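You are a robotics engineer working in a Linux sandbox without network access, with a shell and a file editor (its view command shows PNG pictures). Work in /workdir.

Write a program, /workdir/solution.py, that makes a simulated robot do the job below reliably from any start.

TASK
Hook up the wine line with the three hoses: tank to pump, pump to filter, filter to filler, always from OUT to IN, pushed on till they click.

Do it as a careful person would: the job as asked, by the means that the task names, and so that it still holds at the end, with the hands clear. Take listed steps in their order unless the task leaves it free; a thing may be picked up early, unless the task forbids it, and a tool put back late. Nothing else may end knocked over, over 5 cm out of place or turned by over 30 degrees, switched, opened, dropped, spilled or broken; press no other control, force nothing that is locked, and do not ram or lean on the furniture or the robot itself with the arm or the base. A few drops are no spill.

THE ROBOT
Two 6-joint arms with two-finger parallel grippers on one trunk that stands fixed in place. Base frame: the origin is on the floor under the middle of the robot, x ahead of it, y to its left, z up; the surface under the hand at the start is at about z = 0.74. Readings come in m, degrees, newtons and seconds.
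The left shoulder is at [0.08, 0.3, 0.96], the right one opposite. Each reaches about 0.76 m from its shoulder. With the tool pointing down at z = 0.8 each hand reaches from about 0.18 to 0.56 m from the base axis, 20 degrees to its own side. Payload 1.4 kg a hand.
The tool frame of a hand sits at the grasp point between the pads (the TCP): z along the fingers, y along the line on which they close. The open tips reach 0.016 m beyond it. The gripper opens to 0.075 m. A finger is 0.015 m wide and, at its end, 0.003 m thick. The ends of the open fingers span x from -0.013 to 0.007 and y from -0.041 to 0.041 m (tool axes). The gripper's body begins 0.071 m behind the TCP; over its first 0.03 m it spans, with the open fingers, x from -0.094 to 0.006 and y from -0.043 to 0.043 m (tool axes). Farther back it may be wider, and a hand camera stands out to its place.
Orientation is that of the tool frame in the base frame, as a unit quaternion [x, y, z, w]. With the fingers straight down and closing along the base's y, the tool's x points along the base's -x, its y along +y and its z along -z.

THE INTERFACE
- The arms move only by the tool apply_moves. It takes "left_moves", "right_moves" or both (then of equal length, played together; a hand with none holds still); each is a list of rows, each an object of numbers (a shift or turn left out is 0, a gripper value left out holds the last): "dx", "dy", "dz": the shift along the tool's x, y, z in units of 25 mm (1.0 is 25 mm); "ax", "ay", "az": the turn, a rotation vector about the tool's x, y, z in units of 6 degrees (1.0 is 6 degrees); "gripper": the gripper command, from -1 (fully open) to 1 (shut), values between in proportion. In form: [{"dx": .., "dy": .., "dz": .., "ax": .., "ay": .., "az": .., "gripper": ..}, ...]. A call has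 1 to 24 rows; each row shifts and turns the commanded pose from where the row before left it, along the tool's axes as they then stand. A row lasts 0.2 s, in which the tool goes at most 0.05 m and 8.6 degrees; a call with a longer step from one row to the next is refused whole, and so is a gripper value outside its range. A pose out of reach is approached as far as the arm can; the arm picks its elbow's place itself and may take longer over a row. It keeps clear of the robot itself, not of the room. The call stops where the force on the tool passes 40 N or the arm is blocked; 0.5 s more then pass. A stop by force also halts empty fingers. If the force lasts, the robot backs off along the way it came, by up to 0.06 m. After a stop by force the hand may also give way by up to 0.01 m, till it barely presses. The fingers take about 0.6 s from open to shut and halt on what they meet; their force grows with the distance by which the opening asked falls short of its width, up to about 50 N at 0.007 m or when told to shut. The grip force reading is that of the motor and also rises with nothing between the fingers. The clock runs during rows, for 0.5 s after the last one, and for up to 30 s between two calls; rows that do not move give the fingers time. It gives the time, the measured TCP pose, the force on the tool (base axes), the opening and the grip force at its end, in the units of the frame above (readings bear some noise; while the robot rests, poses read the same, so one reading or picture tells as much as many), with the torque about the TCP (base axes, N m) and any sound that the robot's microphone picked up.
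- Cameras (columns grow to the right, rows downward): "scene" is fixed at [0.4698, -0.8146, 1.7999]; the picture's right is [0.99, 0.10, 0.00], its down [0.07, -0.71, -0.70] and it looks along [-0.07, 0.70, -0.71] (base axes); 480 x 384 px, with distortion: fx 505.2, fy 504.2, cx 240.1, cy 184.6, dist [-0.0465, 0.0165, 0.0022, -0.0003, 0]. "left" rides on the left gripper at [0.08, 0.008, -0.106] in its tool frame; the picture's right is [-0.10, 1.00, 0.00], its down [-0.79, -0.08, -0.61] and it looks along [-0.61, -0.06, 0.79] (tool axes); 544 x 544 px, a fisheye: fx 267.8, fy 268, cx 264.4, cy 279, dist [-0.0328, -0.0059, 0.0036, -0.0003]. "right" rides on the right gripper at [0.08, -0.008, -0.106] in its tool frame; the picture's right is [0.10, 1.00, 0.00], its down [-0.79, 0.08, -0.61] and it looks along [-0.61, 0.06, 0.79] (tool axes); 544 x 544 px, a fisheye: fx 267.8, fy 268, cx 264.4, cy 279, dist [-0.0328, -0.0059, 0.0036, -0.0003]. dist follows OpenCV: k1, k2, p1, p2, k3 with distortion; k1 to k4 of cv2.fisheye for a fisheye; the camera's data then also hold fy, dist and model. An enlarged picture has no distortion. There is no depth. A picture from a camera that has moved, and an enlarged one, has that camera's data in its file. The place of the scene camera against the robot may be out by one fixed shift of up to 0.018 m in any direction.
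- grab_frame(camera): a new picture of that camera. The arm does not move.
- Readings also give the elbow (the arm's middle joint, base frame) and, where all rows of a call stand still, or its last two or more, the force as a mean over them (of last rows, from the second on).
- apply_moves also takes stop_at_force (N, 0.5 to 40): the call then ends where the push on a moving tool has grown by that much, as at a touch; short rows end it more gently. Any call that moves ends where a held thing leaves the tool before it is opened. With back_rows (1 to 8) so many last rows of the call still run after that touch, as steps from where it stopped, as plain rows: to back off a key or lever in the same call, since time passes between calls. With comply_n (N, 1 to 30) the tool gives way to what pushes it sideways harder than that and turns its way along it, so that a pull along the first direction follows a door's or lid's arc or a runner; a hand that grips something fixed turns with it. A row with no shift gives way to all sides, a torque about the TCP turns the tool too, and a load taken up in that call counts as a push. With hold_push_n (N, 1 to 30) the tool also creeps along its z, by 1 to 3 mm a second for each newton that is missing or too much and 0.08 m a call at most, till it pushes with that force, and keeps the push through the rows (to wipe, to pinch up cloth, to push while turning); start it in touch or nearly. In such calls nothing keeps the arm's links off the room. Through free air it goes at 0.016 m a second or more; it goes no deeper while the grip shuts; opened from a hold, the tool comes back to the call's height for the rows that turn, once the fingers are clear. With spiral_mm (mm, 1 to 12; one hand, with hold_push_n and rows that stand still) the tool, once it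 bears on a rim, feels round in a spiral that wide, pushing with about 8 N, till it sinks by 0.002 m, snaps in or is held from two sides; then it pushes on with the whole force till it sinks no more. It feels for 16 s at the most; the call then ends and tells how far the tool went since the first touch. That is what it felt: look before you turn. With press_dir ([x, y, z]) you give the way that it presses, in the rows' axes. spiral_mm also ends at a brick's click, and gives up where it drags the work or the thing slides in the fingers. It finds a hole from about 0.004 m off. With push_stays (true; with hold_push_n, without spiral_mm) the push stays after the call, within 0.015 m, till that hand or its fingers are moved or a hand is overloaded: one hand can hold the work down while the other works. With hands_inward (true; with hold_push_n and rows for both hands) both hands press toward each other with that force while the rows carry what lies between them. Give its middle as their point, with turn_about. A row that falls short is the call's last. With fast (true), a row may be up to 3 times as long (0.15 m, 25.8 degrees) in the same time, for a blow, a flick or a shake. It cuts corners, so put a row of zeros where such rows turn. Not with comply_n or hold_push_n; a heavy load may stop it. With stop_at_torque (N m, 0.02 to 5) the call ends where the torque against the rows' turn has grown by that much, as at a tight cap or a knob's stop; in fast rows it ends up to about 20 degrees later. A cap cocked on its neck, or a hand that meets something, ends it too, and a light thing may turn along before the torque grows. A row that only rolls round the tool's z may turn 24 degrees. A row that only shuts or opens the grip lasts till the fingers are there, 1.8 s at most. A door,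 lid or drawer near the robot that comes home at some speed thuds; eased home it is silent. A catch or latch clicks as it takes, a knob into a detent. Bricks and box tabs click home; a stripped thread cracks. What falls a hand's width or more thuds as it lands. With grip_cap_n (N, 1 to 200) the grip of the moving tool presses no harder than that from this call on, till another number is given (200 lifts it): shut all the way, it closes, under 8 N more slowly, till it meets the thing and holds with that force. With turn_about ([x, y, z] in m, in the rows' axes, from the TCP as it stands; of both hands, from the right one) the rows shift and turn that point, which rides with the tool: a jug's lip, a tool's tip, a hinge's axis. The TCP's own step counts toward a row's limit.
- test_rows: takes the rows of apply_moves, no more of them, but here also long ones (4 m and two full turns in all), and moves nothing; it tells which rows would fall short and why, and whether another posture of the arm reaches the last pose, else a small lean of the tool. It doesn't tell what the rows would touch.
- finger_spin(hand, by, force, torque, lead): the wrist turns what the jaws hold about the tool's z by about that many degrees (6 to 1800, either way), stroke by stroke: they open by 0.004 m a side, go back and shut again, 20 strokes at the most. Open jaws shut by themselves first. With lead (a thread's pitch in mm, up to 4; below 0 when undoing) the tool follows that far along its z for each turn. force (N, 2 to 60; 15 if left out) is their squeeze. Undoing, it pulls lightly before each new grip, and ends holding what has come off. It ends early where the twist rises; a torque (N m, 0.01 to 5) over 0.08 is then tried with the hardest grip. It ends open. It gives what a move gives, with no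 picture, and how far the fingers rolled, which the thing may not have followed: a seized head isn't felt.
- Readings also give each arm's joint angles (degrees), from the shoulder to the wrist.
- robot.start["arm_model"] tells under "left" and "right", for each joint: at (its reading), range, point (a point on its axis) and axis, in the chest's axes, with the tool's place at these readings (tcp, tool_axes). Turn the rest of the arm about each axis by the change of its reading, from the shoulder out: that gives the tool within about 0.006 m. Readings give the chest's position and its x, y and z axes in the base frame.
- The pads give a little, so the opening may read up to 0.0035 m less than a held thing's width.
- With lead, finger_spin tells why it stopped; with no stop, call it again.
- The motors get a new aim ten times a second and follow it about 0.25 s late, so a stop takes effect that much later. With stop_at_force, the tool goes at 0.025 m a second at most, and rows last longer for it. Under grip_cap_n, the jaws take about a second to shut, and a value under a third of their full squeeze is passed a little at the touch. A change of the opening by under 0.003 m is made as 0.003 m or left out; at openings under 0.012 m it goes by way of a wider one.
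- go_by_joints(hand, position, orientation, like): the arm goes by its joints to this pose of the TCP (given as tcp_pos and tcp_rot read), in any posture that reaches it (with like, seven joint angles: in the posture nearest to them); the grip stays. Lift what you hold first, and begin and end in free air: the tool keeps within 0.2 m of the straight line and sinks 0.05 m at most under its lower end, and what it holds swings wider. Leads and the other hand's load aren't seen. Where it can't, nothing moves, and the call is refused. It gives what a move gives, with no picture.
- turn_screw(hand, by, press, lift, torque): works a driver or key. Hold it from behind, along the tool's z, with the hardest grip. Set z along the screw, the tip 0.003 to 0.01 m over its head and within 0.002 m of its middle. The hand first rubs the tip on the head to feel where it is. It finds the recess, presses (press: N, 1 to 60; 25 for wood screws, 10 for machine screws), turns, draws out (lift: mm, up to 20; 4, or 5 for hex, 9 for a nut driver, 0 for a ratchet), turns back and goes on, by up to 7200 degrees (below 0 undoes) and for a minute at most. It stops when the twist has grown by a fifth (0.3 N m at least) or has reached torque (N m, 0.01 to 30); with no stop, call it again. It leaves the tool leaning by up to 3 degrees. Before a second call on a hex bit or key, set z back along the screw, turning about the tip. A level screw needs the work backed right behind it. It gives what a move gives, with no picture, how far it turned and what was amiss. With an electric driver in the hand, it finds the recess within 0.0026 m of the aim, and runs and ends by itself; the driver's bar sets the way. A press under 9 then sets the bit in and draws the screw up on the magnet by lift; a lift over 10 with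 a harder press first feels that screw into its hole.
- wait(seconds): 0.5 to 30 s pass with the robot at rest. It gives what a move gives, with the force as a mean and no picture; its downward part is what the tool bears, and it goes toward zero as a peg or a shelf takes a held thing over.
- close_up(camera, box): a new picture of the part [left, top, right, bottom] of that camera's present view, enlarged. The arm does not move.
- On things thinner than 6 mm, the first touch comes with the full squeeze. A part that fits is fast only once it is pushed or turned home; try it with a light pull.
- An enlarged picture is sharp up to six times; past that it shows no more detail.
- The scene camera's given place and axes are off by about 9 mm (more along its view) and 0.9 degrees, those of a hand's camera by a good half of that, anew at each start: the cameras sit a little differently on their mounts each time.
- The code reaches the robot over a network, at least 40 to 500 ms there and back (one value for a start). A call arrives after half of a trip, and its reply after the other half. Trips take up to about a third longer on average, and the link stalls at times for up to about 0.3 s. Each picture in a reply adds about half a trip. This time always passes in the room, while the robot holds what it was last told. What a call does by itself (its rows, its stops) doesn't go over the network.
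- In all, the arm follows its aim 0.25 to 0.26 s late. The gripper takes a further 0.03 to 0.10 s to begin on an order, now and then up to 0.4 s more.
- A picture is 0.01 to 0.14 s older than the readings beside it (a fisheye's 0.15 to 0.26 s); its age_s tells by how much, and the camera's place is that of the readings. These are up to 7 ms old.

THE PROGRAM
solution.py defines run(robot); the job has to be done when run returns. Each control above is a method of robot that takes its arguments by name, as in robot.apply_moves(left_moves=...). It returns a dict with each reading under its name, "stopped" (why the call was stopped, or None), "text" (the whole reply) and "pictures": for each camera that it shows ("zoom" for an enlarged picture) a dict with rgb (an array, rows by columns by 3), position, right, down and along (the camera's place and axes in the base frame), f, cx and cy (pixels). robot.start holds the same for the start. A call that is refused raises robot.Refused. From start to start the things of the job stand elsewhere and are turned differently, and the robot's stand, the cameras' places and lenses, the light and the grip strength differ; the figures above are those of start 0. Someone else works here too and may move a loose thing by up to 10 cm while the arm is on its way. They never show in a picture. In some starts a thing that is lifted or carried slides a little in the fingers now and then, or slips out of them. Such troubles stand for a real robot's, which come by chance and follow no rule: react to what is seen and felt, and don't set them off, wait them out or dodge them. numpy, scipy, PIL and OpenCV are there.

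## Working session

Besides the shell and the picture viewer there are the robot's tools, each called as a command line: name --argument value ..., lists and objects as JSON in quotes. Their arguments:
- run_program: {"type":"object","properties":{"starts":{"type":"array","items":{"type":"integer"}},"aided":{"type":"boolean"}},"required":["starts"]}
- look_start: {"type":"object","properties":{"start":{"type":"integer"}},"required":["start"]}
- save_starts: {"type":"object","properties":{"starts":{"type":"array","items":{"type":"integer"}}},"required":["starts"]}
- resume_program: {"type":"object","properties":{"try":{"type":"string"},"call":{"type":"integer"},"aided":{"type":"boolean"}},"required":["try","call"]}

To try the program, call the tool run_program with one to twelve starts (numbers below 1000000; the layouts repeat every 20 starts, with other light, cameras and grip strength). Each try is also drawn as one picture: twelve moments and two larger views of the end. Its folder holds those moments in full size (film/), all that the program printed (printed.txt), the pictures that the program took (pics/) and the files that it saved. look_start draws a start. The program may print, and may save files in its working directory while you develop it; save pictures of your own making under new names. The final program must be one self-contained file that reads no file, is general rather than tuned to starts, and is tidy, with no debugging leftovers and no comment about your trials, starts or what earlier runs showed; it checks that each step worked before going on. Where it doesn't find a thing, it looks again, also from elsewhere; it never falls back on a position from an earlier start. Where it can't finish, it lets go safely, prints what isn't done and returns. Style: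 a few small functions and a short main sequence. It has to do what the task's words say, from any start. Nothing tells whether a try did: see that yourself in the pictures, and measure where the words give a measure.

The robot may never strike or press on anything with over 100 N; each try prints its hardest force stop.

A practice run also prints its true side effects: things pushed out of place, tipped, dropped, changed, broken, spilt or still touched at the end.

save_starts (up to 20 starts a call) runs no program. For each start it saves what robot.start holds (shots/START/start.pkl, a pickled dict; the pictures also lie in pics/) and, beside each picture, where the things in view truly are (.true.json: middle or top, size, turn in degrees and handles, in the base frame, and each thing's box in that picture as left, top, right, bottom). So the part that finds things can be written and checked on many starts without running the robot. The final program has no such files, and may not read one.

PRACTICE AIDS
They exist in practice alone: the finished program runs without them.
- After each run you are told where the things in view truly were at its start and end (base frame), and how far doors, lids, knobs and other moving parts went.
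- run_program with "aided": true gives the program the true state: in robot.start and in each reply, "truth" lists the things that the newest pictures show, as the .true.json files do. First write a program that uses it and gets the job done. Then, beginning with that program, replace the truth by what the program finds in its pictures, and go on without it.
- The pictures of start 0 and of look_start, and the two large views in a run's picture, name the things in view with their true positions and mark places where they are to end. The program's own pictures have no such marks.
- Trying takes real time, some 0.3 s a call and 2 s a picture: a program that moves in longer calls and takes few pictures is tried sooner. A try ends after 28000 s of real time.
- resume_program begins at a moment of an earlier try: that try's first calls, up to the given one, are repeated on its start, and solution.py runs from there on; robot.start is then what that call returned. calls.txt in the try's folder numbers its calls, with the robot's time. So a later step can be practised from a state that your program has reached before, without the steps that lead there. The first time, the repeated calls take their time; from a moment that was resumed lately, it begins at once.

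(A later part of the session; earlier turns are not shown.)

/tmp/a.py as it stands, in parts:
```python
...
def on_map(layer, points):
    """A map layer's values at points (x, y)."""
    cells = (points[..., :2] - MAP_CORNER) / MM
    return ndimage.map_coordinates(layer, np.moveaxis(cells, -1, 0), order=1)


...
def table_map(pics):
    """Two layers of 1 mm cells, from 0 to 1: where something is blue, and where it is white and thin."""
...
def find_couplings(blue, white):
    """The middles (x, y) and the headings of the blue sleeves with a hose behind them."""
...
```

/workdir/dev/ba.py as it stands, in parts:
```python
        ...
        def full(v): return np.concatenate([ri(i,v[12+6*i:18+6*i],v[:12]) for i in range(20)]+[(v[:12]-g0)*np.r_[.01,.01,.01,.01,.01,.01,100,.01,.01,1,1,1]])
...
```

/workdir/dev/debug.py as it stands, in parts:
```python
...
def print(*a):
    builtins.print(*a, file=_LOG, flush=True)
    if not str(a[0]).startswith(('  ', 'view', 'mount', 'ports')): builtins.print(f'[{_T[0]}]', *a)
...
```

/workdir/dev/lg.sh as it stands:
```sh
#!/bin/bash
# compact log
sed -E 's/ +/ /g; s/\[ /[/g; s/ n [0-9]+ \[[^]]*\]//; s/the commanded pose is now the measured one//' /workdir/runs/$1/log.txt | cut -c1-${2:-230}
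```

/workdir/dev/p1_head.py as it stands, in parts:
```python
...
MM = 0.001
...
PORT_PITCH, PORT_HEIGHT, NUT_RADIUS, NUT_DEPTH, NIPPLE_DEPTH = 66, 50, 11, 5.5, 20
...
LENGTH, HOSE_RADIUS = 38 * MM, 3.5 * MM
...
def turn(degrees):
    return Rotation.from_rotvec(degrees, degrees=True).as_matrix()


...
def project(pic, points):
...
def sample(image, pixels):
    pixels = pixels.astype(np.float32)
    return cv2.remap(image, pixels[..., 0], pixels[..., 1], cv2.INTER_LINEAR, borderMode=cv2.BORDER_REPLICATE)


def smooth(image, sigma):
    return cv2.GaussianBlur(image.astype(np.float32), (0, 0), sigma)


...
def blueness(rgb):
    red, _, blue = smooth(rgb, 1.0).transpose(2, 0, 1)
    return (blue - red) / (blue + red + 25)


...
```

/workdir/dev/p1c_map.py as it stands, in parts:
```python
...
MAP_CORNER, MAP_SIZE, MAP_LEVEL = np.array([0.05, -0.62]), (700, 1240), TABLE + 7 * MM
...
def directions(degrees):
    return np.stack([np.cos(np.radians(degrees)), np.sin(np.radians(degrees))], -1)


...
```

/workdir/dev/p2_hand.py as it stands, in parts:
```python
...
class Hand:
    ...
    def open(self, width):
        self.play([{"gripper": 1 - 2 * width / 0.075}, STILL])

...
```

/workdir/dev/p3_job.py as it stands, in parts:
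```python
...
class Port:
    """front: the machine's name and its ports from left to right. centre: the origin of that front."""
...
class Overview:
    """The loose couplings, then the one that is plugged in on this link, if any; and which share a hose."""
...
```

```bash
cd /workdir; dev/lg.sh 026_start14 200 | grep -v "^ fronts\|^ coupling\|short inf\|mouth \[-[35]\|^ width" | tail -n +3 | head -90
```

```text
ports {'TANK OUT': [564, 267], 'PUMP OUT': [564, 100], 'PUMP IN': [564, 34], 'FILTER IN': [566, -126], 'FILTER OUT': [566, -192], 'FILLER IN': [565, -363]}
view t=51.1 [(0, [422, -128], -36, 2, 7, 335), (1, [500, 210], -20, 3, 13, 338), (2, [524, 12], -36, 0, 7, 72), (3, [562, 370], -20, 1, 14, 340), (4, [382, -200], 4, 5, 14, 15), (5, [404, -372], 0, 4,
 end for TANK OUT [579.9 363.5] -20 hindrance 14.7 room -44
 way_out grip [-45. 1.1 0. ] tilt 45 shift [-60. 0. 0.]
 drift [-7. -3. 0.]
 feel t=70.8 True off by [0.5 -0.7 2.1] F [-0.7 0.1 3.4]
view t=88.4 [(0, [522, 12], -36, 1, 7, 71), (1, [422, -128], -40, 0, 6, 330), (2, [502, 210], -16, 3, 10, 328), (3, [502, 372], -16, 2, 10, 336), (4, [382, -200], 4, 5, 21, 22), (5, [404, -372], 0, 4,
 end for TANK OUT [520.3 366.8] -16 hindrance 0.0 room 19
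 feel t=112.2 False off by [0.1 -0.2 -0.7] F [-2.5 0.7 5.8]
 dock t=123.7 mouth [-27.4 1.4 1.1] rot [0. -0.2 0.3] held [26.3 0.2 7.8] [-0.2 -0.8 0.2] 0.72 F [-4.9 0.3 1.7]
 dock t=125.6 mouth [-25.4 1.4 0.1] rot [0. 0.6 -0.1] held [25.2 0.2 7.5] [-0.2 -0.2 0.1] 0.76 F [-4.8 -0.2 0.3]
 dock t=127.2 mouth [-23.6 -0. 0.4] rot [-0.2 0.2 -0.2] held [26.1 0.2 7.7] [-0.2 -0.7 0.2] 0.74 F [-0.9 -0.3 1.7]
 dock t=134.7 mouth [-15.7 0.1 0.1] rot [-0.1 -0.7 -0. ] held [26.3 0.2 7.9] [-0.2 -0.8 0.2] 0.74 F [-5.2 0. -2.5]
 ! t=151.1 left stopped=None heard=snap F=[-17.9, -1.5, -1.0]
 push TANK OUT clicked=True [[-3,0,1],[-3,0,-1],[-5,0,-2],[-5,-1,-1],[-11,1,-4],[-13,0,-3],[-12,1,-2],[-15,1,-1],[-13,1,2],[-15,0,1],[-18,0,0],[-20,-2,0],[-23,1,2],[-18,-2,-1],[-20,2,0],[-24,-2,2],[-1
 occupant t=165.3 TANK OUT short -0.1 share 0.91
view t=174.2 [(0, [424, -128], -36, 2, 7, 201), (1, [496, 210], 36, 6, 9, 153), (2, [522, 12], -36, 0, 7, 72), (3, [382, -200], 4, 4, 13, 14), (4, [404, -372], 0, 3, 14, 71), (5, [402, -354], 28, None
 end for PUMP IN [511.4 221.2] 36 hindrance 0.0 room 12
 feel t=195.8 False off by [0.2 0.8 3.4] F [-3.4 1.7 1.1]
 dock t=207.1 mouth [-27. -0.1 -0.1] rot [0.1 -0.3 0. ] held [23.8 0.4 3.8] [0.4 0.2 0.2] 0.84 F [-3.7 2.1 1.4]
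 dock t=208.7 mouth [-24.9 -0.2 1.2] rot [0.1 0.1 -0.2] held [23.9 -0.2 3.7] [0.4 0.2 -0. ] 0.82 F [-4.3 2.6 0.2]
 dock t=216.0 mouth [-14.2 -0. 0.1] rot [-0.4 -0.6 0.3] held [24. 0.1 3.7] [0.4 0.2 0.1] 0.85 F [-3.5 -0.4 -0.4]
 ! t=229.5 left stopped=None heard=snap F=[-25.0, 1.6, 0.7]
 push PUMP IN clicked=True [[-3,-2,0],[0,-3,-1],[-4,0,0],[-13,4,-1],[-15,-1,-2],[-18,0,1],[-17,-4,3],[-16,-3,3],[-19,-2,4],[-22,4,-1],[-25,2,1],[-26,-1,7],[-30,0,5],[-16,2,6],[-7,2,4],[2,-2,2]]
 occupant t=245.6 PUMP IN short -0.2 share 0.92
view t=257.5 [(0, [384, -204], 8, 2, 15, 328), (1, [424, -132], -36, 3, 9, 82), (2, [402, -374], 8, 0, 15, 71), (3, [524, 8], -32, 1, 9, 90), (4, [606, 40], -168, None, 348, 999)]
 end for PUMP OUT [540.1 -2.1] -32 hindrance 20.8 room -58
 way_out grip [-76.4 6.8 0. ] tilt 45 shift [-30. -40. 0.]
 drift [-2. -8. 0.]
 feel t=281.6 True off by [0.1 -0. 3.1] F [-1.3 -0.6 2.9]
 reach r as the arm can: row 13 (row 13: joint 4 at its end (1 is at the shoulder); short by 0.021 m and 1.0 degrees)
view t=302.7 [(0, [384, -204], 8, 2, 16, 331), (1, [424, -132], -28, 3, 8, 332), (2, [402, -374], 8, 0, 15, 74), (3, [518, -10], -32, 1, 7, 79)]
 end for PUMP OUT [534.1 -20.1] -32 hindrance 17.4 room -52
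 way_out grip [-61. 0.5 0. ] tilt 45 shift [-20. -30. 0.]
 drift [-5. 9. 0.]
 feel t=324.7 True off by [0.4 0. 3.3] F [-1.5 0.6 2.1]
view t=345.2 [(0, [424, -132], -28, 3, 8, 332), (1, [386, -206], 4, 2, 14, 333), (2, [404, -374], 4, 1, 14, 67), (3, [518, -12], -32, 0, 7, 79), (4, [320, 614], 0, None, 357, 999)]
 end for PUMP OUT [534.1 -22.1] -32 hindrance 17.4 room -52
 way_out grip [-61. -0. 0.] tilt 45 shift [-20. -20. 0.]
 drift [-4. 8. 0.]
 feel t=367.9 True off by [1.9 1.2 3.4] F [-2.5 1.4 3. ]
view t=388.9 [(0, [384, -204], 8, 2, 15, 331), (1, [424, -132], -28, 3, 8, 332), (2, [402, -374], 8, 0, 16, 66), (3, [520, -8], -28, 1, 8, 83), (4, [320, 614], 0, None, 361, 999)]
 end for PUMP OUT [536.8 -16.9] -28 hindrance 17.2 room -51
 way_out grip [-61. -0.9 0. ] tilt 45 shift [-20. -30. 0.]
 drift [1. 6. 0.]
 feel t=410.9 True off by [0.7 -0.2 3.5] F [-2.4 0.5 2.7]
 reach ar as the arm can: row 12 (row 12: joint 4 at its end (1 is at the shoulder); short by 0.02 m and 1.0 degrees)
view t=431.8 [(0, [384, -204], 8, 2, 15, 328), (1, [424, -132], -24, 3, 8, 91), (2, [402, -374], 8, 0, 15, 68), (3, [522, -8], -28, 1, 7, 80), (4, [608, 38], -168, None, 354, 999)]
 end for PUMP OUT [538.8 -16.9] -28 hindrance 18.0 room -53
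 way_out grip [-69. -0.8 0. ] tilt 45 shift [-30. -30. 0.]
 drift [6. 4. 0.]
 feel t=454.9 True off by [-1.3 -0.3 3.4] F [-2.2 1.2 3.7]
view t=474.6 [(0, [384, -204], 8, 2, 15, 330), (1, [424, -132], -28, 3, 7, 331), (2, [404, -374], 8, 0, 14, 67), (3, [516, -12], -32, 1, 7, 82), (4, [320, 614], 0, None, 358, 999)]
 end for PUMP OUT [532.1 -22.1] -32 hindrance 16.7 room -50
 way_out grip [-61. -0. 0.] tilt 45 shift [-20. -20. 0.]
 drift [-4. 6. 0.]
 feel t=496.3 True off by [0.2 -0.1 3.4] F [-3.1 2.3 2.3]
view t=517.0 [(0, [384, -204], 8, 2, 16, 329), (1, [424, -132], -24, 3, 7, 332), (2, [402, -374], 8, 0, 15, 65), (3, [516, -12], -32, 1, 7, 77)]
 end for PUMP OUT [532.1 -22.1] -32 hindrance 16.7 room -50
 way_out grip [-61. -0. 0.] tilt 45 shift [-20. -20. 0.]
 drift [-4. 8. 0.]
 feel t=538.1 True off by [0.6 -0.9 3.4] F [-1.1 1.1 2.2]
 reach r as the arm can: row 12 (row 12: joint 4 at its end (1 is at the shoulder); short by 0.019 m and 1.0 degrees)
view t=559.0 [(0, [384, -204], 8, 3, 15, 331), (1, [424, -132], -24, 2, 7, 332), (2, [516, -10], -32, 1, 7, 83), (3, [404, -374], 8, 0, 15, 72)]
 end for PUMP OUT [532.1 -20.1] -32 hindrance 17.0 room -50
 way_out grip [-69. 0.5 0. ] tilt 45 shift [-20. -30. 0.]
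 drift [-4. 7. 0.]
 feel t=582.2 True off by [1.1 0.4 3.5] F [-3.7 2.6 2.6]
view t=603.0 [(0, [384, -204], 8, 2, 14, 331), (1, [424, -132], -24, 3, 7, 334), (2, [402, -374], 8, 0, 14, 64), (3, [516, -14], -32, 1, 7, 80), (4, [320, 614], 0, None, 357, 999)]
 end for PUMP OUT [532.1 -24.1] -32 hindrance 16.7 room -50
 way_out grip [-61. -0. 0.] tilt 45 shift [-20. -20. 0.]
 drift [-3. 7. 0.]
 feel t=626.5 True off by [0.3 0. 3.3] F [-1.7 0.4 3.8]
view t=647.5 [(0, [384, -204], 8, 2, 15, 331), (1, [424, -132], -24, 3, 7, 335), (2, [402, -374], 8, 0, 15, 66), (3, [518, -12], -28, 1, 7, 78)]
 end for PUMP OUT [534.8 -20.9] -28 hindrance 16.5 room -49
 way_out grip [-60.8 2.4 0. ] tilt 45 shift [-20. -20. 0.]
 drift [-4. 7. 0.]
 feel t=668.1 True off by [2. 0.9 3.5] F [-1.1 -0.3 2.4]
 reach r as the arm can: row 12 (row 12: joint 4 at its end (1 is at the shoulder); short by 0.023 m and 1.0 degrees)
view t=688.4 [(0, [384, -204], 8, 2, 15, 331), (1, [424, -132], -24, 3, 6, 334), (2, [402, -374], 8, 0, 15, 72), (3, [518, -8], -28, 1, 6, 83)]
 end for PUMP OUT [534.8 -16.9] -28 hindrance 16.6 room -49
 way_out grip [-61. -0.5 0. ] tilt 45 shift [-20. -30. 0.]
 drift [-4. 7. 0.]
 feel t=712.0 False off by [2.2 0.6 3.1] F [-3. 1.2 6.6]
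 feel t=713.1 True off by [2.3 0.4 25.4] F [-2.3 2.1 4.5]
view t=733.8 [(0, [424, -132], -24, 3, 8, 334), (1, [384, -204], 8, 2, 15, 331), (2, [404, -374], 4, 1, 15, 67), (3, [518, -12], -32, 0, 8, 83), (4, [320, 614], 0, None, 357, 999)]
 end for PUMP OUT [534.1 -22.1] -32 hindrance 17.4 room -52
 way_out grip [-60.9 -2.9 0. ] tilt 45 shift [-20. -20. 0.]
 drift [-4. 7. 0.]
 feel t=756.1 True off by [-0.2 -1.5 3.3] F [-2.4 1. 3.5]
```

View /workdir/runs/026_start14/maps.png

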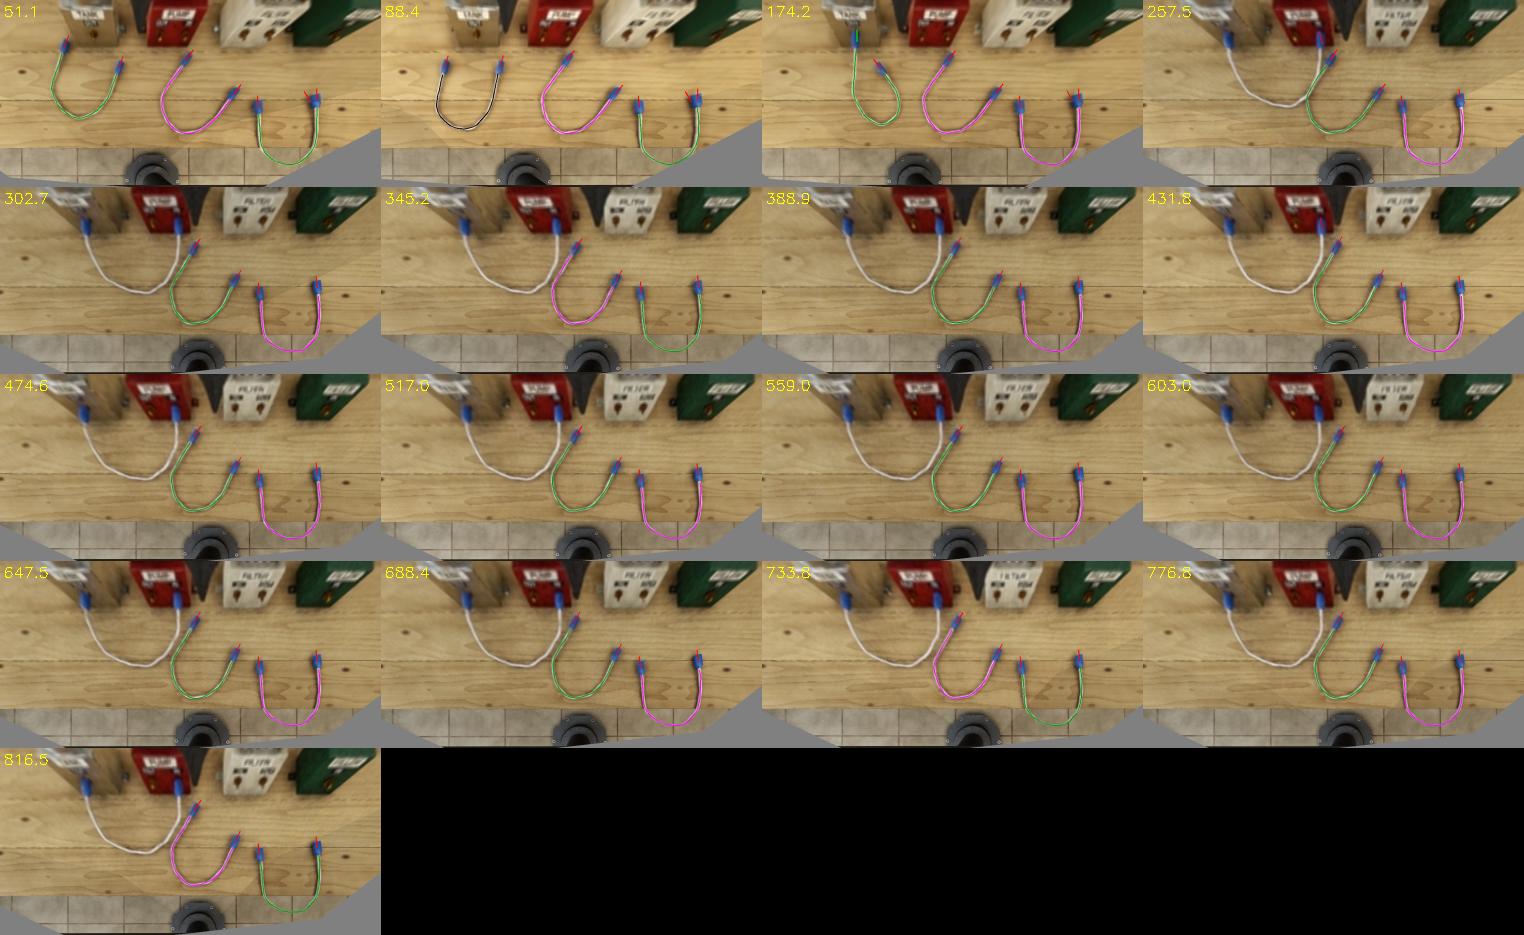

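```bash
cd /workdir; grep "width" runs/026_start14/log.txt | paste -sd' '; python3 - <<'EOF'
import cv2,glob,numpy as np
fs=sorted(glob.glob('/workdir/runs/026_start14/film/*')); print([f.split('/')[-1] for f in fs])
fs=sorted(glob.glob('/workdir/runs/026_start14/fits*.png')); print(fs)
im=cv2.imread(fs[-1]); print(im.shape)
EOF
sed -n 200,260p runs/026_start14/calls.txt | paste -sd';' | cut -c1-1500
```

```text
  width 0.0058   width 0.017   width 0.0168   width 0.0058   width 0.0055   width 0.0058   width 0.0058   width 0.0058   width 0.0058   width 0.0058   width 0.0058   width 0.0058   width 0.0058   width 0.0058   width 0.0058   width 0.0058   width 0.0058
['00_0s.png', '01_36s.png', '02_66s.png', '03_107s.png', '04_151s.png', '05_218s.png', '06_274s.png', '07_377s.png', '08_518s.png', '09_681s.png', '10_756s.png', '11_855s.png']
['/workdir/runs/026_start14/fits0.png', '/workdir/runs/026_start14/fits1.png']
(480, 1920, 3)
200 303.5 s close_up;201 304.3 s close_up;202 304.3 s close_up;203 304.4 s close_up;204 312.5 s apply_moves;205 313.8 s apply_moves;206 317.2 s apply_moves;207 318.5 s apply_moves;208 318.6 s close_up;209 320.8 s apply_moves;210 324.7 s apply_moves;211 326.5 s apply_moves;212 327.9 s apply_moves;213 329.4 s apply_moves;214 330.6 s apply_moves;215 331.7 s apply_moves;216 333.7 s apply_moves;217 335.8 s apply_moves;218 337.4 s apply_moves;219 337.4 s close_up;220 338.1 s close_up;221 341.3 s apply_moves;222 344.3 s apply_moves;223 345.2 s apply_moves;224 345.3 s close_up;225 346.0 s close_up;226 346.8 s close_up;227 346.9 s close_up;228 347.0 s close_up;229 355.5 s apply_moves;230 356.9 s apply_moves;231 360.3 s apply_moves;232 361.6 s apply_moves;233 361.7 s close_up;234 363.7 s apply_moves;235 367.9 s apply_moves;236 369.8 s apply_moves;237 371.1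 s apply_moves;238 372.4 s apply_moves;239 373.6 s apply_moves;240 374.8 s apply_moves;241 376.7 s apply_moves;242 378.9 s apply_moves;243 380.6 s apply_moves;244 380.7 s close_up;245 381.3 s close_up;246 384.7 s apply_moves;247 387.9 s apply_moves;248 388.9 s apply_moves;249 388.9 s close_up;250 389.5 s close_up;251 390.3 s close_up;252 390.4 s close_up;253 390.4 s close_up;254 397.9 s apply_moves;255 399.5 s apply_moves;256 402.9 s apply_moves;257 404.2 s apply_moves;258 404.2 s close_up;259 406.5 s apply_moves;260 410.9 s apply_moves
```

View /workdir/runs/026_start14/film.png

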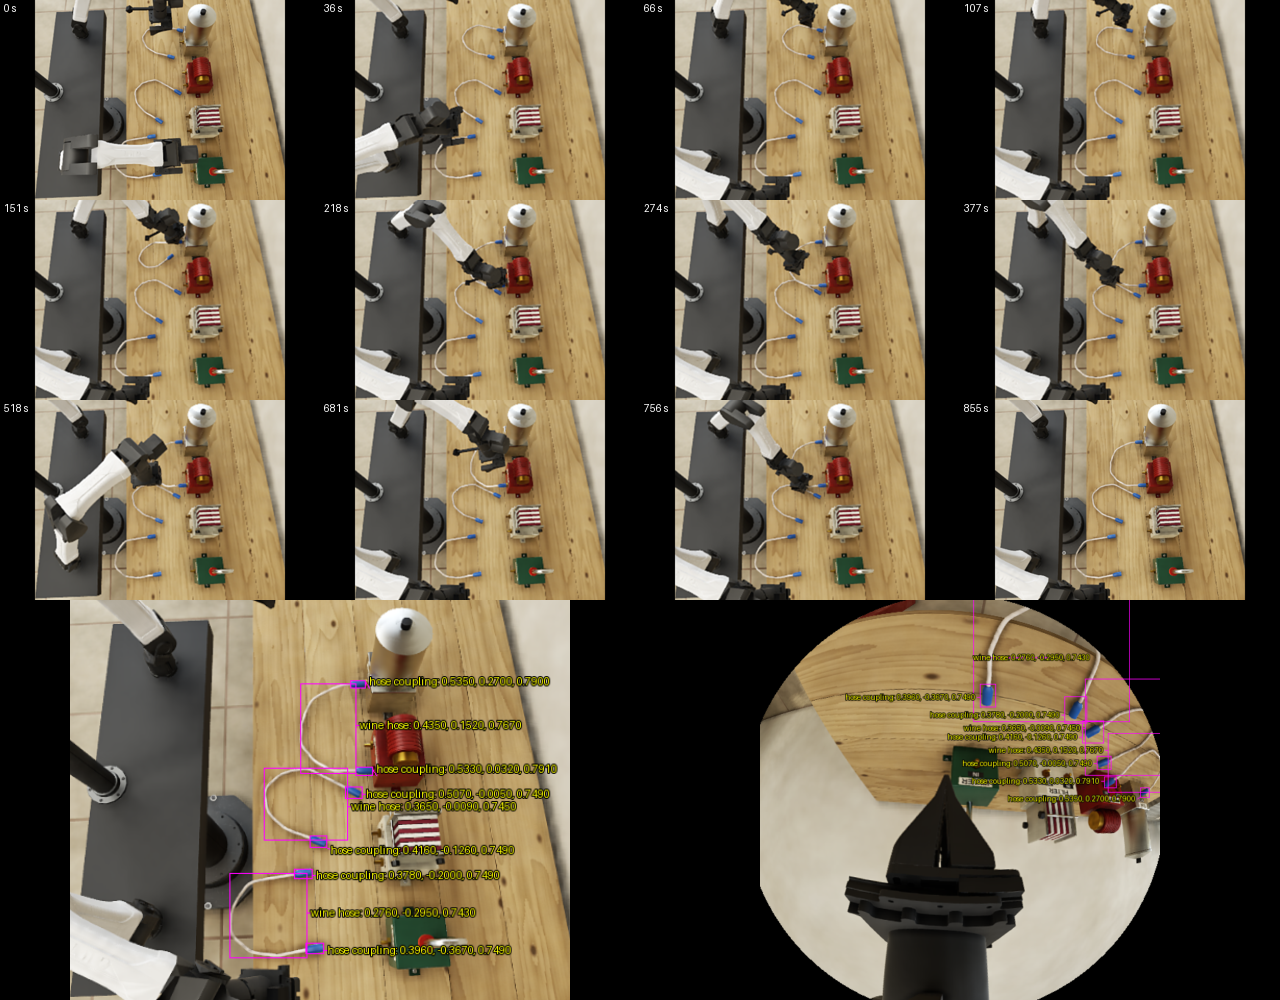

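```bash
cd /workdir; for r in 2 6 8 10 12; do echo == $r; dev/lg.sh 026_start$r 170 | grep "end for\|way_out\|drift\|^[A-Z]\|feel\|!.*stopped=s" | grep -v "^The\|feel.*False" | cut -c1-110; grep -o "short -\?[0-9]\.[0-9]" runs/026_start$r/log.txt | cut -c7- | paste -sd' '; grep " push " runs/026_start$r/log.txt | python3 -c "
import sys,re
print([(l.split()[3][8:], min(f[0] for f in eval(l.split()[4])), len(eval(l.split()[4]))) for l in sys.stdin])"; done
```

```text
== 2
 end for TANK OUT [417.9 432.5] 20 hindrance 0.3 room 61
 feel t=90.7 True off by [-0. -1.2 1.9] F [-2.5 -0.8 2.9]
 end for PUMP IN [481. 248.] 0 hindrance 1.6 room 64
 way_out grip [-29. -1.1 0. ] tilt 45 shift [10. 30. 0.]
 drift [2. 7. 0.]
 feel t=175.5 True off by [-1.1 -0.7 7.4] F [-2.9 -1. 3.3]
 end for PUMP IN [491. 276.7] -4 hindrance 1.3 room 53
 way_out grip [-29. 0. 0.] tilt 45 shift [-30. 10. 0.]
 drift [4. 4. 0.]
 feel t=214.0 True off by [-0.5 0.1 7.1] F [-1.2 -1.2 2.7]
 end for PUMP IN [472.6 288. ] -12 hindrance 0.3 room 67
 feel t=256.0 True off by [2.3 0.4 4. ] F [0.1 0.9 0.4]
PUMP IN: the fingers do not get round the coupling
 end for PUMP IN [466.6 290. ] -12 hindrance 0.3 room 73
 way_out grip [0. 0. 0.] tilt 45 shift [10. 30. 0.]
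 drift [2. 6. 0.]
 feel t=288.6 True off by [2.2 -1.9 9.6] F [-0.4 1.1 -1.2]
 end for PUMP IN [475. 322.7] -4 hindrance 0.0 room 69
 feel t=333.1 True off by [0.4 1.1 1.3] F [-2.9 0.3 5.3]
 end for PUMP OUT [532.6 272. ] -12 hindrance 0.0 room 7
 feel t=417.6 True off by [1.1 -1.6 1.8] F [-2.7 0.8 2.7]
 end for FILTER IN [440.8 45.1] -28 hindrance 0.0 room 87
 end for FILTER OUT [508.1 -104.1] -32 hindrance 0.1 room 16
 end for FILLER IN [415.4 -251.2] -36 hindrance 0.3 room 76
-0.2 -0.2 0.1 -0.2 -0.1 -0.4 -0.2 -0.3 -0.2 -0.1 -0.0 -0.1
[('True', -26, 19), ('True', -31, 19), ('True', -28, 20), ('True', -28, 13), ('True', -30, 15), ('True', -30, 17)]
== 6
 end for TANK OUT [413. 278.] 0 hindrance 0.2 room 51
 end for PUMP IN [415.4 68.8] -36 hindrance 0.3 room 76
 end for PUMP OUT [505.7 106.8] -44 hindrance 1.7 room 8
 way_out grip [-29. -0. 0.] tilt 45 shift [-10. 30. 0.]
 drift [5. -22. 0.]
 feel t=259.9 True off by [-0.5 -1.7 16. ] F [-3.3 1.4 2.2]
 end for PUMP OUT [499.4 134.8] -36 hindrance 0.2 room 21
 feel t=304.8 True off by [-1.2 0.9 -0.4] F [-0.4 0.5 3.1]
 end for FILTER IN [422.8 -36.9] -28 hindrance 0.2 room 73
FILTER OUT: no coupling for it in sight
FILTER OUT: no coupling for it in sight
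 end for FILTER OUT [515.9 -53.5] 20 hindrance 9.7 room -24
 way_out grip [-45.1 1.9 0. ] tilt 45 shift [-40. -30. 0.]
 drift [-5. 4. 0.]
 feel t=511.1 True off by [8.3 2.6 27.5] F [-2. -0.7 1.8]
 end for FILTER OUT [474.1 -67.9] 32 hindrance 0.0 room 8
 way_out grip [0. 0. 0.] tilt 45 shift [-40. 0. 0.]
 drift [-6. 4. 0.]
 feel t=547.3 True off by [1.3 0.9 5.2] F [-0.7 -0.6 3.5]
 end for FILTER OUT [429.7 -58.8] 44 hindrance 0.2 room 44
 end for FILLER IN [590.1 -201.9] 32 hindrance 22.5 room -67
 way_out grip [-77.1 -2.2 0. ] tilt 45 shift [-80. 0. 0.]
 drift [-6. 4. 0.]
 feel t=667.6 True off by [-0.1 -0.8 4.5] F [-1.7 0.1 3.6]
 end for FILLER IN [528.6 -242. ] 12 hindrance 0.1 room 10
 feel t=706.8 True off by [2. -1. 0.2] F [-2.3 -0.3 2.7]
0.0 -0.1 -0.1 -0.1 0.1 -0.0 -0.2 -0.2 -0.0 -0.1 -0.2 0.0
[('True', -25, 22), ('True', -33, 17), ('True', -22, 18), ('True', -28, 15), ('True', -32, 17), ('True', -27, 21)]
== 8
 end for TANK OUT [380.8 240.6] 8 hindrance 0.3 room 18
 end for PUMP IN [401. 69.3] 4 hindrance 0.9 room 38
PUMP IN: the coupling is not where it was
 end for PUMP IN [434.1 -24.1] -32 hindrance 0.9 room 40
 end for PUMP OUT [457.5 -124.5] -60 hindrance 1.4 room -3
 way_out grip [-29.1 1.6 0. ] tilt 45 shift [-30. 10. 0.]
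 drift [-2. 5. 0.]
 feel t=369.8 True off by [3.6 -0.5 7.8] F [-1.1 -1.3 1.1]
 end for PUMP OUT [437.5 -112.5] -60 hindrance 0.2 room 17
 end for FILTER IN [399.4 -151.7] -24 hindrance 0.4 room 46
 end for FILTER OUT [373.4 -216.8] 36 hindrance 0.3 room 34
 end for FILLER IN [475.9 -363.5] 20 hindrance 0.3 room 8
0.0 -0.0 0.1 0.0 0.8 -0.1 -0.2 -0.2 0.1 -0.1 0.8 -0.1
[('True', -25, 18), ('True', -27, 15), ('True', -27, 15), ('True', -21, 20), ('True', -25, 24), ('True', -19, 21)]
== 10
 end for TANK OUT [480.3 287.2] 16 hindrance 0.0 room 8
 end for PUMP IN [533.4 127.7] 24 hindrance 17.8 room -51
 way_out grip [-61. -0.5 0. ] tilt 45 shift [-70. 0. 0.]
 drift [9. 6. 0.]
 feel t=223.1 True off by [-1.5 0.5 10.7] F [0.5 -0.6 1.6]
 end for PUMP IN [470.6 108. ] 12 hindrance 0.1 room 21
 end for PUMP OUT [375.9 52.5] 20 hindrance 1.8 room 19
 way_out grip [-29. 0. 0.] tilt -8 shift [30. 40. 0.]
 drift [-8. -6. 0.]
 feel t=381.9 True off by [2.4 -10. 11.3] F [1.8 -0.1 3.8]
 end for PUMP OUT [265.7 600.8] -164 hindrance 1.8 room 54
 way_out grip [0. 0. 0.] tilt 45 shift [10. 30. 0.]
PUMP OUT: the hose is not where it was
 end for PUMP OUT [411.4 87.7] 24 hindrance 0.3 room 58
 end for FILTER IN [439. -121.3] -4 hindrance 0.1 room 56
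 end for FILTER OUT [397. -171.3] -4 hindrance 1.5 room 34
 way_out grip [-45. 0. 0.] tilt -8 shift [-20. -20. 0.]
 drift [-7. -1. 0.]
 feel t=637.6 True off by [0.5 0.2 10.2] F [2.5 1.2 2.4]
 end for FILTER OUT [381. -183.3] -4 hindrance 0.0 room 18
 end for FILLER IN [381.4 -393.7] -24 hindrance 0.0 room 28
-0.2 -0.2 -0.1 -0.1 0.7 -0.5 -0.2 -0.3 -0.1 -0.1 0.5 -0.5
[('True', -24, 21), ('True', -22, 12), ('True', -28, 14), ('True', -29, 19), ('True', -25, 19), ('True', -25, 15)]
== 12
 end for TANK OUT [472.8 434.6] 8 hindrance 0.0 room 18
 end for PUMP IN [497.4 269.7] 24 hindrance 6.1 room -18
 way_out grip [-29. -0. 0.] tilt 45 shift [-30. 0. 0.]
 drift [10. 5. 0.]
 feel t=167.2 True off by [-0.5 -0.1 10. ] F [-1.9 -1.5 2.4]
 end for PUMP IN [480.3 259.2] 16 hindrance 0.2 room 6
 end for PUMP OUT [522.8 53.1] -28 hindrance 15.9 room -46
 way_out grip [-109.3 2.8 0. ] tilt 45 shift [-60. 0. 0.]
 drift [2. -2. 0.]
 feel t=284.3 True off by [0.5 0.7 12. ] F [-1.4 -1.2 2.7]
 end for PUMP OUT [472.3 78.8] -16 hindrance 10.5 room -31
 way_out grip [-37. -0.8 0. ] tilt 45 shift [0. -30. 0.]
 drift [10. -8. 0.]
 feel t=318.9 True off by [1.1 0.1 12. ] F [-1.9 1.3 5.1]
 end for PUMP OUT [475.4 42.3] -24 hindrance 0.0 room 4
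 end for FILTER IN [434.6 -100.2] -40 hindrance 0.2 room 33
 end for FILTER OUT [442.6 -146. ] -12 hindrance 0.1 room 47
 end for FILLER IN [402.1 -322.1] -32 hindrance 0.0 room 57
-0.1 -0.1 0.1 -0.1 -0.3 -0.1 -0.2 -0.0 -0.1 -0.0 -0.1 -0.1
[('True', -26, 23), ('True', -24, 18), ('True', -26, 23), ('True', -25, 15), ('True', -25, 16), ('True', -25, 24)]
```

View /workdir/runs/026_start6/maps.png

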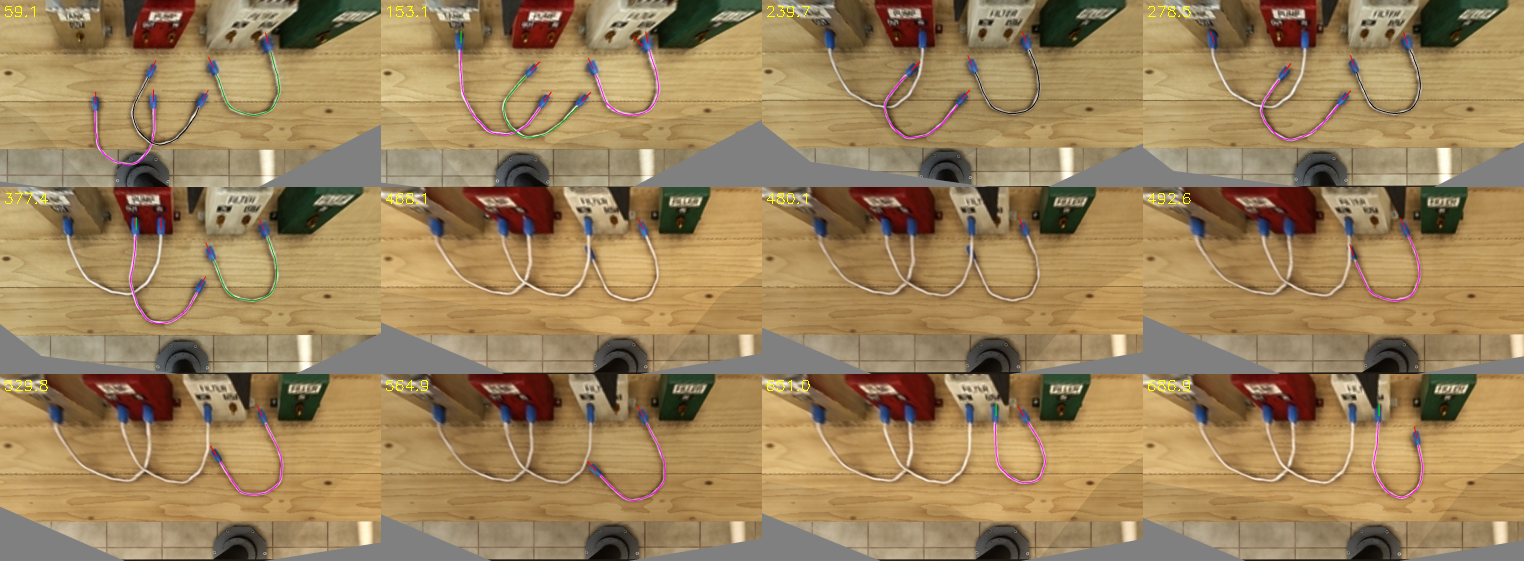

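```bash
cd /workdir; grep "^view" runs/026_start10/log.txt | sed -n 5,6p | cut -c1-400; cat dev/t13.py; cat > dev/t14.py <<'EOF'
import sys,pickle
src=''.join(open('/workdir/dev/'+f).read() for f in 'p1_head.py p1b_tips.py p1c_map.py p2_hand.py p3_job.py'.split()); exec(src)
def load(f):
    pics,link,ps=pickle.load(open(f,'rb')); ports=[]
    for fr,w,c,fi in ps:
        p=Port(fr,w,c); p.filled=fi; ports.append(p)
    return pics,[[p for p in ports if str(p)==n][0] for n in link],ports
def rgbmap(pics):
    grid = np.dstack([*(np.indices(MAP_SIZE) * MM + MAP_CORNER[:, None, None]), np.full(MAP_SIZE, MAP_LEVEL)])
    rgb, inside = np.full((*MAP_SIZE, 3), 128, np.uint8), np.zeros(MAP_SIZE)
    for pic in pics:
        px = project(pic, grid); m = np.minimum(px, 543 - px).min(2); rgb[m > inside] = sample(pic['rgb'], px)[m > inside]; inside = np.maximum(inside, m)
    return rgb
q = lambda p: ((np.asarray(p)[..., :2] - MAP_CORNER) / MM)[..., ::-1].astype(np.int32)
def draw(v,pics):
    im=rgbmap(pics)
    for i, (at, deg) in enumerate(v.ends):
        cv2.line(im, q(at), q(at + directions(deg) * 0.035), (255, 0, 0) if i in v.loose else (0, 255, 0), 2)
        if v.mates.get(i, -1) > i: cv2.polylines(im, [q(v.hoses[i][v.mates[i]][1])], False, [(255, 0, 255), (0, 160, 0), (0, 0, 0)][i % 3], 1)
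    return im
if __name__=='__main__':
    pics,link,ports=load(sys.argv[1]); v=Overview(pics,link,ports)
    cv2.imwrite('/workdir/view/m.png',draw(v,pics)[::-1,::-1,::-1])
EOF
python3 dev/t14.py runs/026_start10/view4.pkl
```

```text
view t=404.1 [(0, [356, -334], -8, 1, 23, 33), (1, [380, -164], -4, 0, 12, 209), (2, [416, -116], 20, 3, 6, 255), (3, [394, 78], 24, 2, 6, 12), (4, [264, 590], -92, None, 44, 277), (5, [554, -8], -168, None, 351, 999), (6, [284, 606], -164, 7, 42, 318), (7, [694, 592], 0, 6, 40, 44)]
view t=437.0 [(0, [356, -334], -8, 1, 22, 33), (1, [380, -166], -8, 0, 11, 332), (2, [416, -116], 20, 3, 6, 261), (3, [394, 80], 24, 2, 5, 11), (4, [276, 584], -112, None, 362, 999)]
import pickle,sys,glob,cv2,re,numpy as np,time
exec(''.join(open('/workdir/dev/'+f).read() for f in 'p1_head.py p1b_tips.py p1c_map.py p2_hand.py p3_job.py'.split()))
np.set_printoptions(suppress=True,precision=0)
for run,k,n in (('018_start13',4,3),('018_start13',6,3),('018_start0',0,0),('018_start0',3,1),('018_start0',4,2),('018_start0',11,4),('018_start1',2,2),('018_start1',5,4),('018_start1',7,5),('018_start5',1,1),('018_start5',3,2)):
    L=open(f'/workdir/runs/{run}/log.txt').read(); P=eval(re.search('ports (.*)',L)[1]); ports=[]
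    for i,name in enumerate(['TANK OUT','PUMP IN','PUMP OUT','FILTER IN','FILTER OUT','FILLER IN']):
        p=Port((name.split()[0],(name.split()[1],)),name.split()[1],np.array([*P[name],790])*MM); p.filled=i<n; ports.append(p)
    link=ports[n//2*2:n//2*2+2]; t=time.time()
    v=Overview(pickle.load(open(f'/workdir/runs/{run}/view{k}.pkl','rb')),link,ports); h=v.end_for(link[n%2],link[1-n%2]); g,tilt,sh=h.way_out()
    print(run,k,[(i, (c[0] * 1000).round().astype(int).tolist(), v.mates.get(i), *sorted(round(min(x[0], 999)) for x in v.hoses[i])[:2]) for i, c in enumerate(v.ends)],'\n    ',h.coupling[0]*1000,round(h.hindrance(h.coupling),1),within(h.coupling,g[0])*1000,tilt,sh*1000,round(time.time()-t,1))
```

View /workdir/view/m.png

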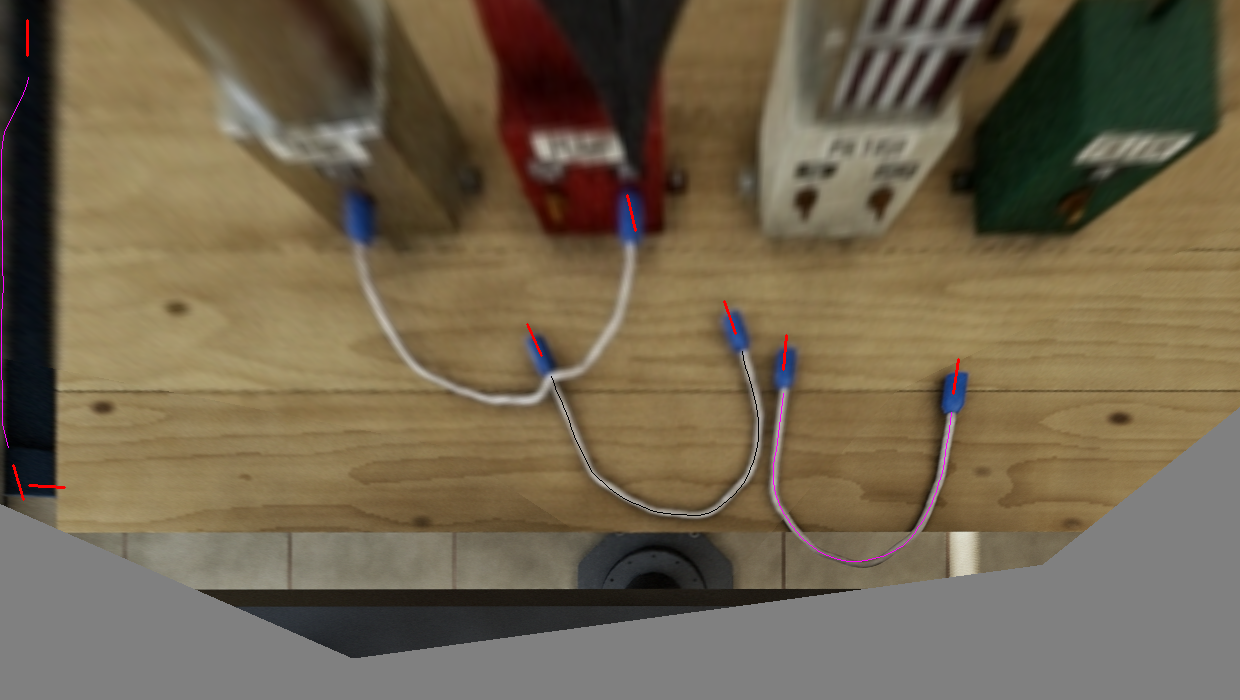

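```bash
cd /workdir; cat > dev/t15.py <<'EOF'
import glob; exec(open('/workdir/dev/t14.py').read().split("if __name__")[0])
rows=[]
for f in sorted(glob.glob('/workdir/runs/02[126]_*/view*.pkl')):
    pics,link,ports=load(f); blue,white=table_map(pics); rgb=rgbmap(pics); B=blueness(rgb); bl=smooth(rgb,1)[...,2]; med=np.median(bl[150:450,300:900])
    eye=pics[0]['position']
    sh=lambda p:(eye+(p-eye)*(MAP_LEVEL-eye[2])/(p[2]-eye[2]))[:2]
    plugs=[sh(p.place-(NUT_DEPTH*MM+LENGTH/2)*X) for p in ports if p.filled]
    for at,deg in find_couplings(blue,white):
        R=turn(deg*Z)[:2,:2].T
        body=at+np.array(list(product(range(-12,13,4),(-4,0,4))))*MM@R; tail=at+np.array(list(product(range(-44,-23,4),(0,))))*MM@R
        d=min([(at-p)*1000 for p in plugs],key=np.linalg.norm,default=np.array([999,999]))
        rows.append((f[14:],*(at*1000).round(),deg,on_map(B,body).mean(),on_map(bl,body).mean()/med,on_map(white,tail).mean(),*d.round(),(at[1]-eye[1])*1000))
pickle.dump(rows,open('/tmp/rows.pkl','wb'))
EOF
time python3 dev/t15.py; python3 - <<'EOF'
import pickle,numpy as np
np.set_printoptions(suppress=True,precision=2,linewidth=200)
rows=pickle.load(open('/tmp/rows.pkl','rb')); A=np.array([r[1:] for r in rows],float)
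plug=np.hypot(A[:,6],A[:,7])<30; out=np.abs(A[:,1])>540; near=~plug&(np.hypot(A[:,6],A[:,7])<60)
true=~plug&~out&~near
P=[0,1,5,50,95,100]
for n,m in (('true',true),('out',out),('plug',plug)):
    print(n,m.sum(),'blue',np.percentile(A[m,3],P),'bright',np.percentile(A[m,4],P),'tail',np.percentile(A[m,5],P))
print('plug offs',np.percentile(A[plug,6],P),np.percentile(A[plug,7],P))
for i in np.where(near|true&((A[:,3]<0.2)|(A[:,5]<0.15)|(np.abs(A[:,2])>90)))[0][:50]: print(rows[i][0],A[i])
EOF
```

```text
true 451 blue [0.17 0.24 0.35 0.42 0.49 0.54] bright [0.86 0.97 1.38 1.65 1.94 2.28] tail [0.49 0.55 0.85 0.99 1.   1.  ]
out 78 blue [0.13 0.13 0.16 0.21 0.27 0.28] bright [0.19 0.2  0.22 0.37 0.61 0.66] tail [0.   0.   0.   0.   0.74 0.88]
plug 286 blue [0.1  0.13 0.3  0.45 0.51 0.53] bright [0.76 0.86 0.96 1.38 1.74 1.83] tail [0.26 0.32 0.44 0.93 0.99 1.  ]
plug offs [-9.  -7.3 -5.   3.  14.  29. ] [-14. -12.  -9.   1.  11.  23.]
021_start0/view0.pkl [ 388.   -228.     28.      0.17    0.86    0.96  999.    999.   -565.48]
026_start10/view3.pkl [ 556.     -2.   -168.      0.15    0.9     0.64   33.      7.     94.13]
026_start10/view4.pkl [ 554.     -8.   -168.      0.21    0.99    0.71   31.      6.     47.83]
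026_start10/view8.pkl [ 556.     24.   -140.      0.12    0.8     0.98   33.     10.    296.14]
026_start14/view3.pkl [ 606.     40.   -168.      0.17    0.85    0.72   30.     -5.     92.75]
026_start14/view7.pkl [ 608.     38.   -168.      0.1     0.73    0.73   31.     -4.     71.05]
026_start6/view3.pkl [ 606.    360.   -164.      0.21    0.86    0.65   33.     13.    304.71]
026_start6/view4.pkl [ 608.     88.   -176.      0.15    0.88    0.94   33.      3.     53.4 ]
026_start6/view4.pkl [ 608.    164.   -172.      0.21    0.89    0.69   33.      4.    129.4 ]
026_start6/view7.pkl [498.   -60.    20.     0.19   1.08   0.99 -79.   -10.   201.02]
real	2m44.331s
user	2m40.980s
sys	0m7.148s
```

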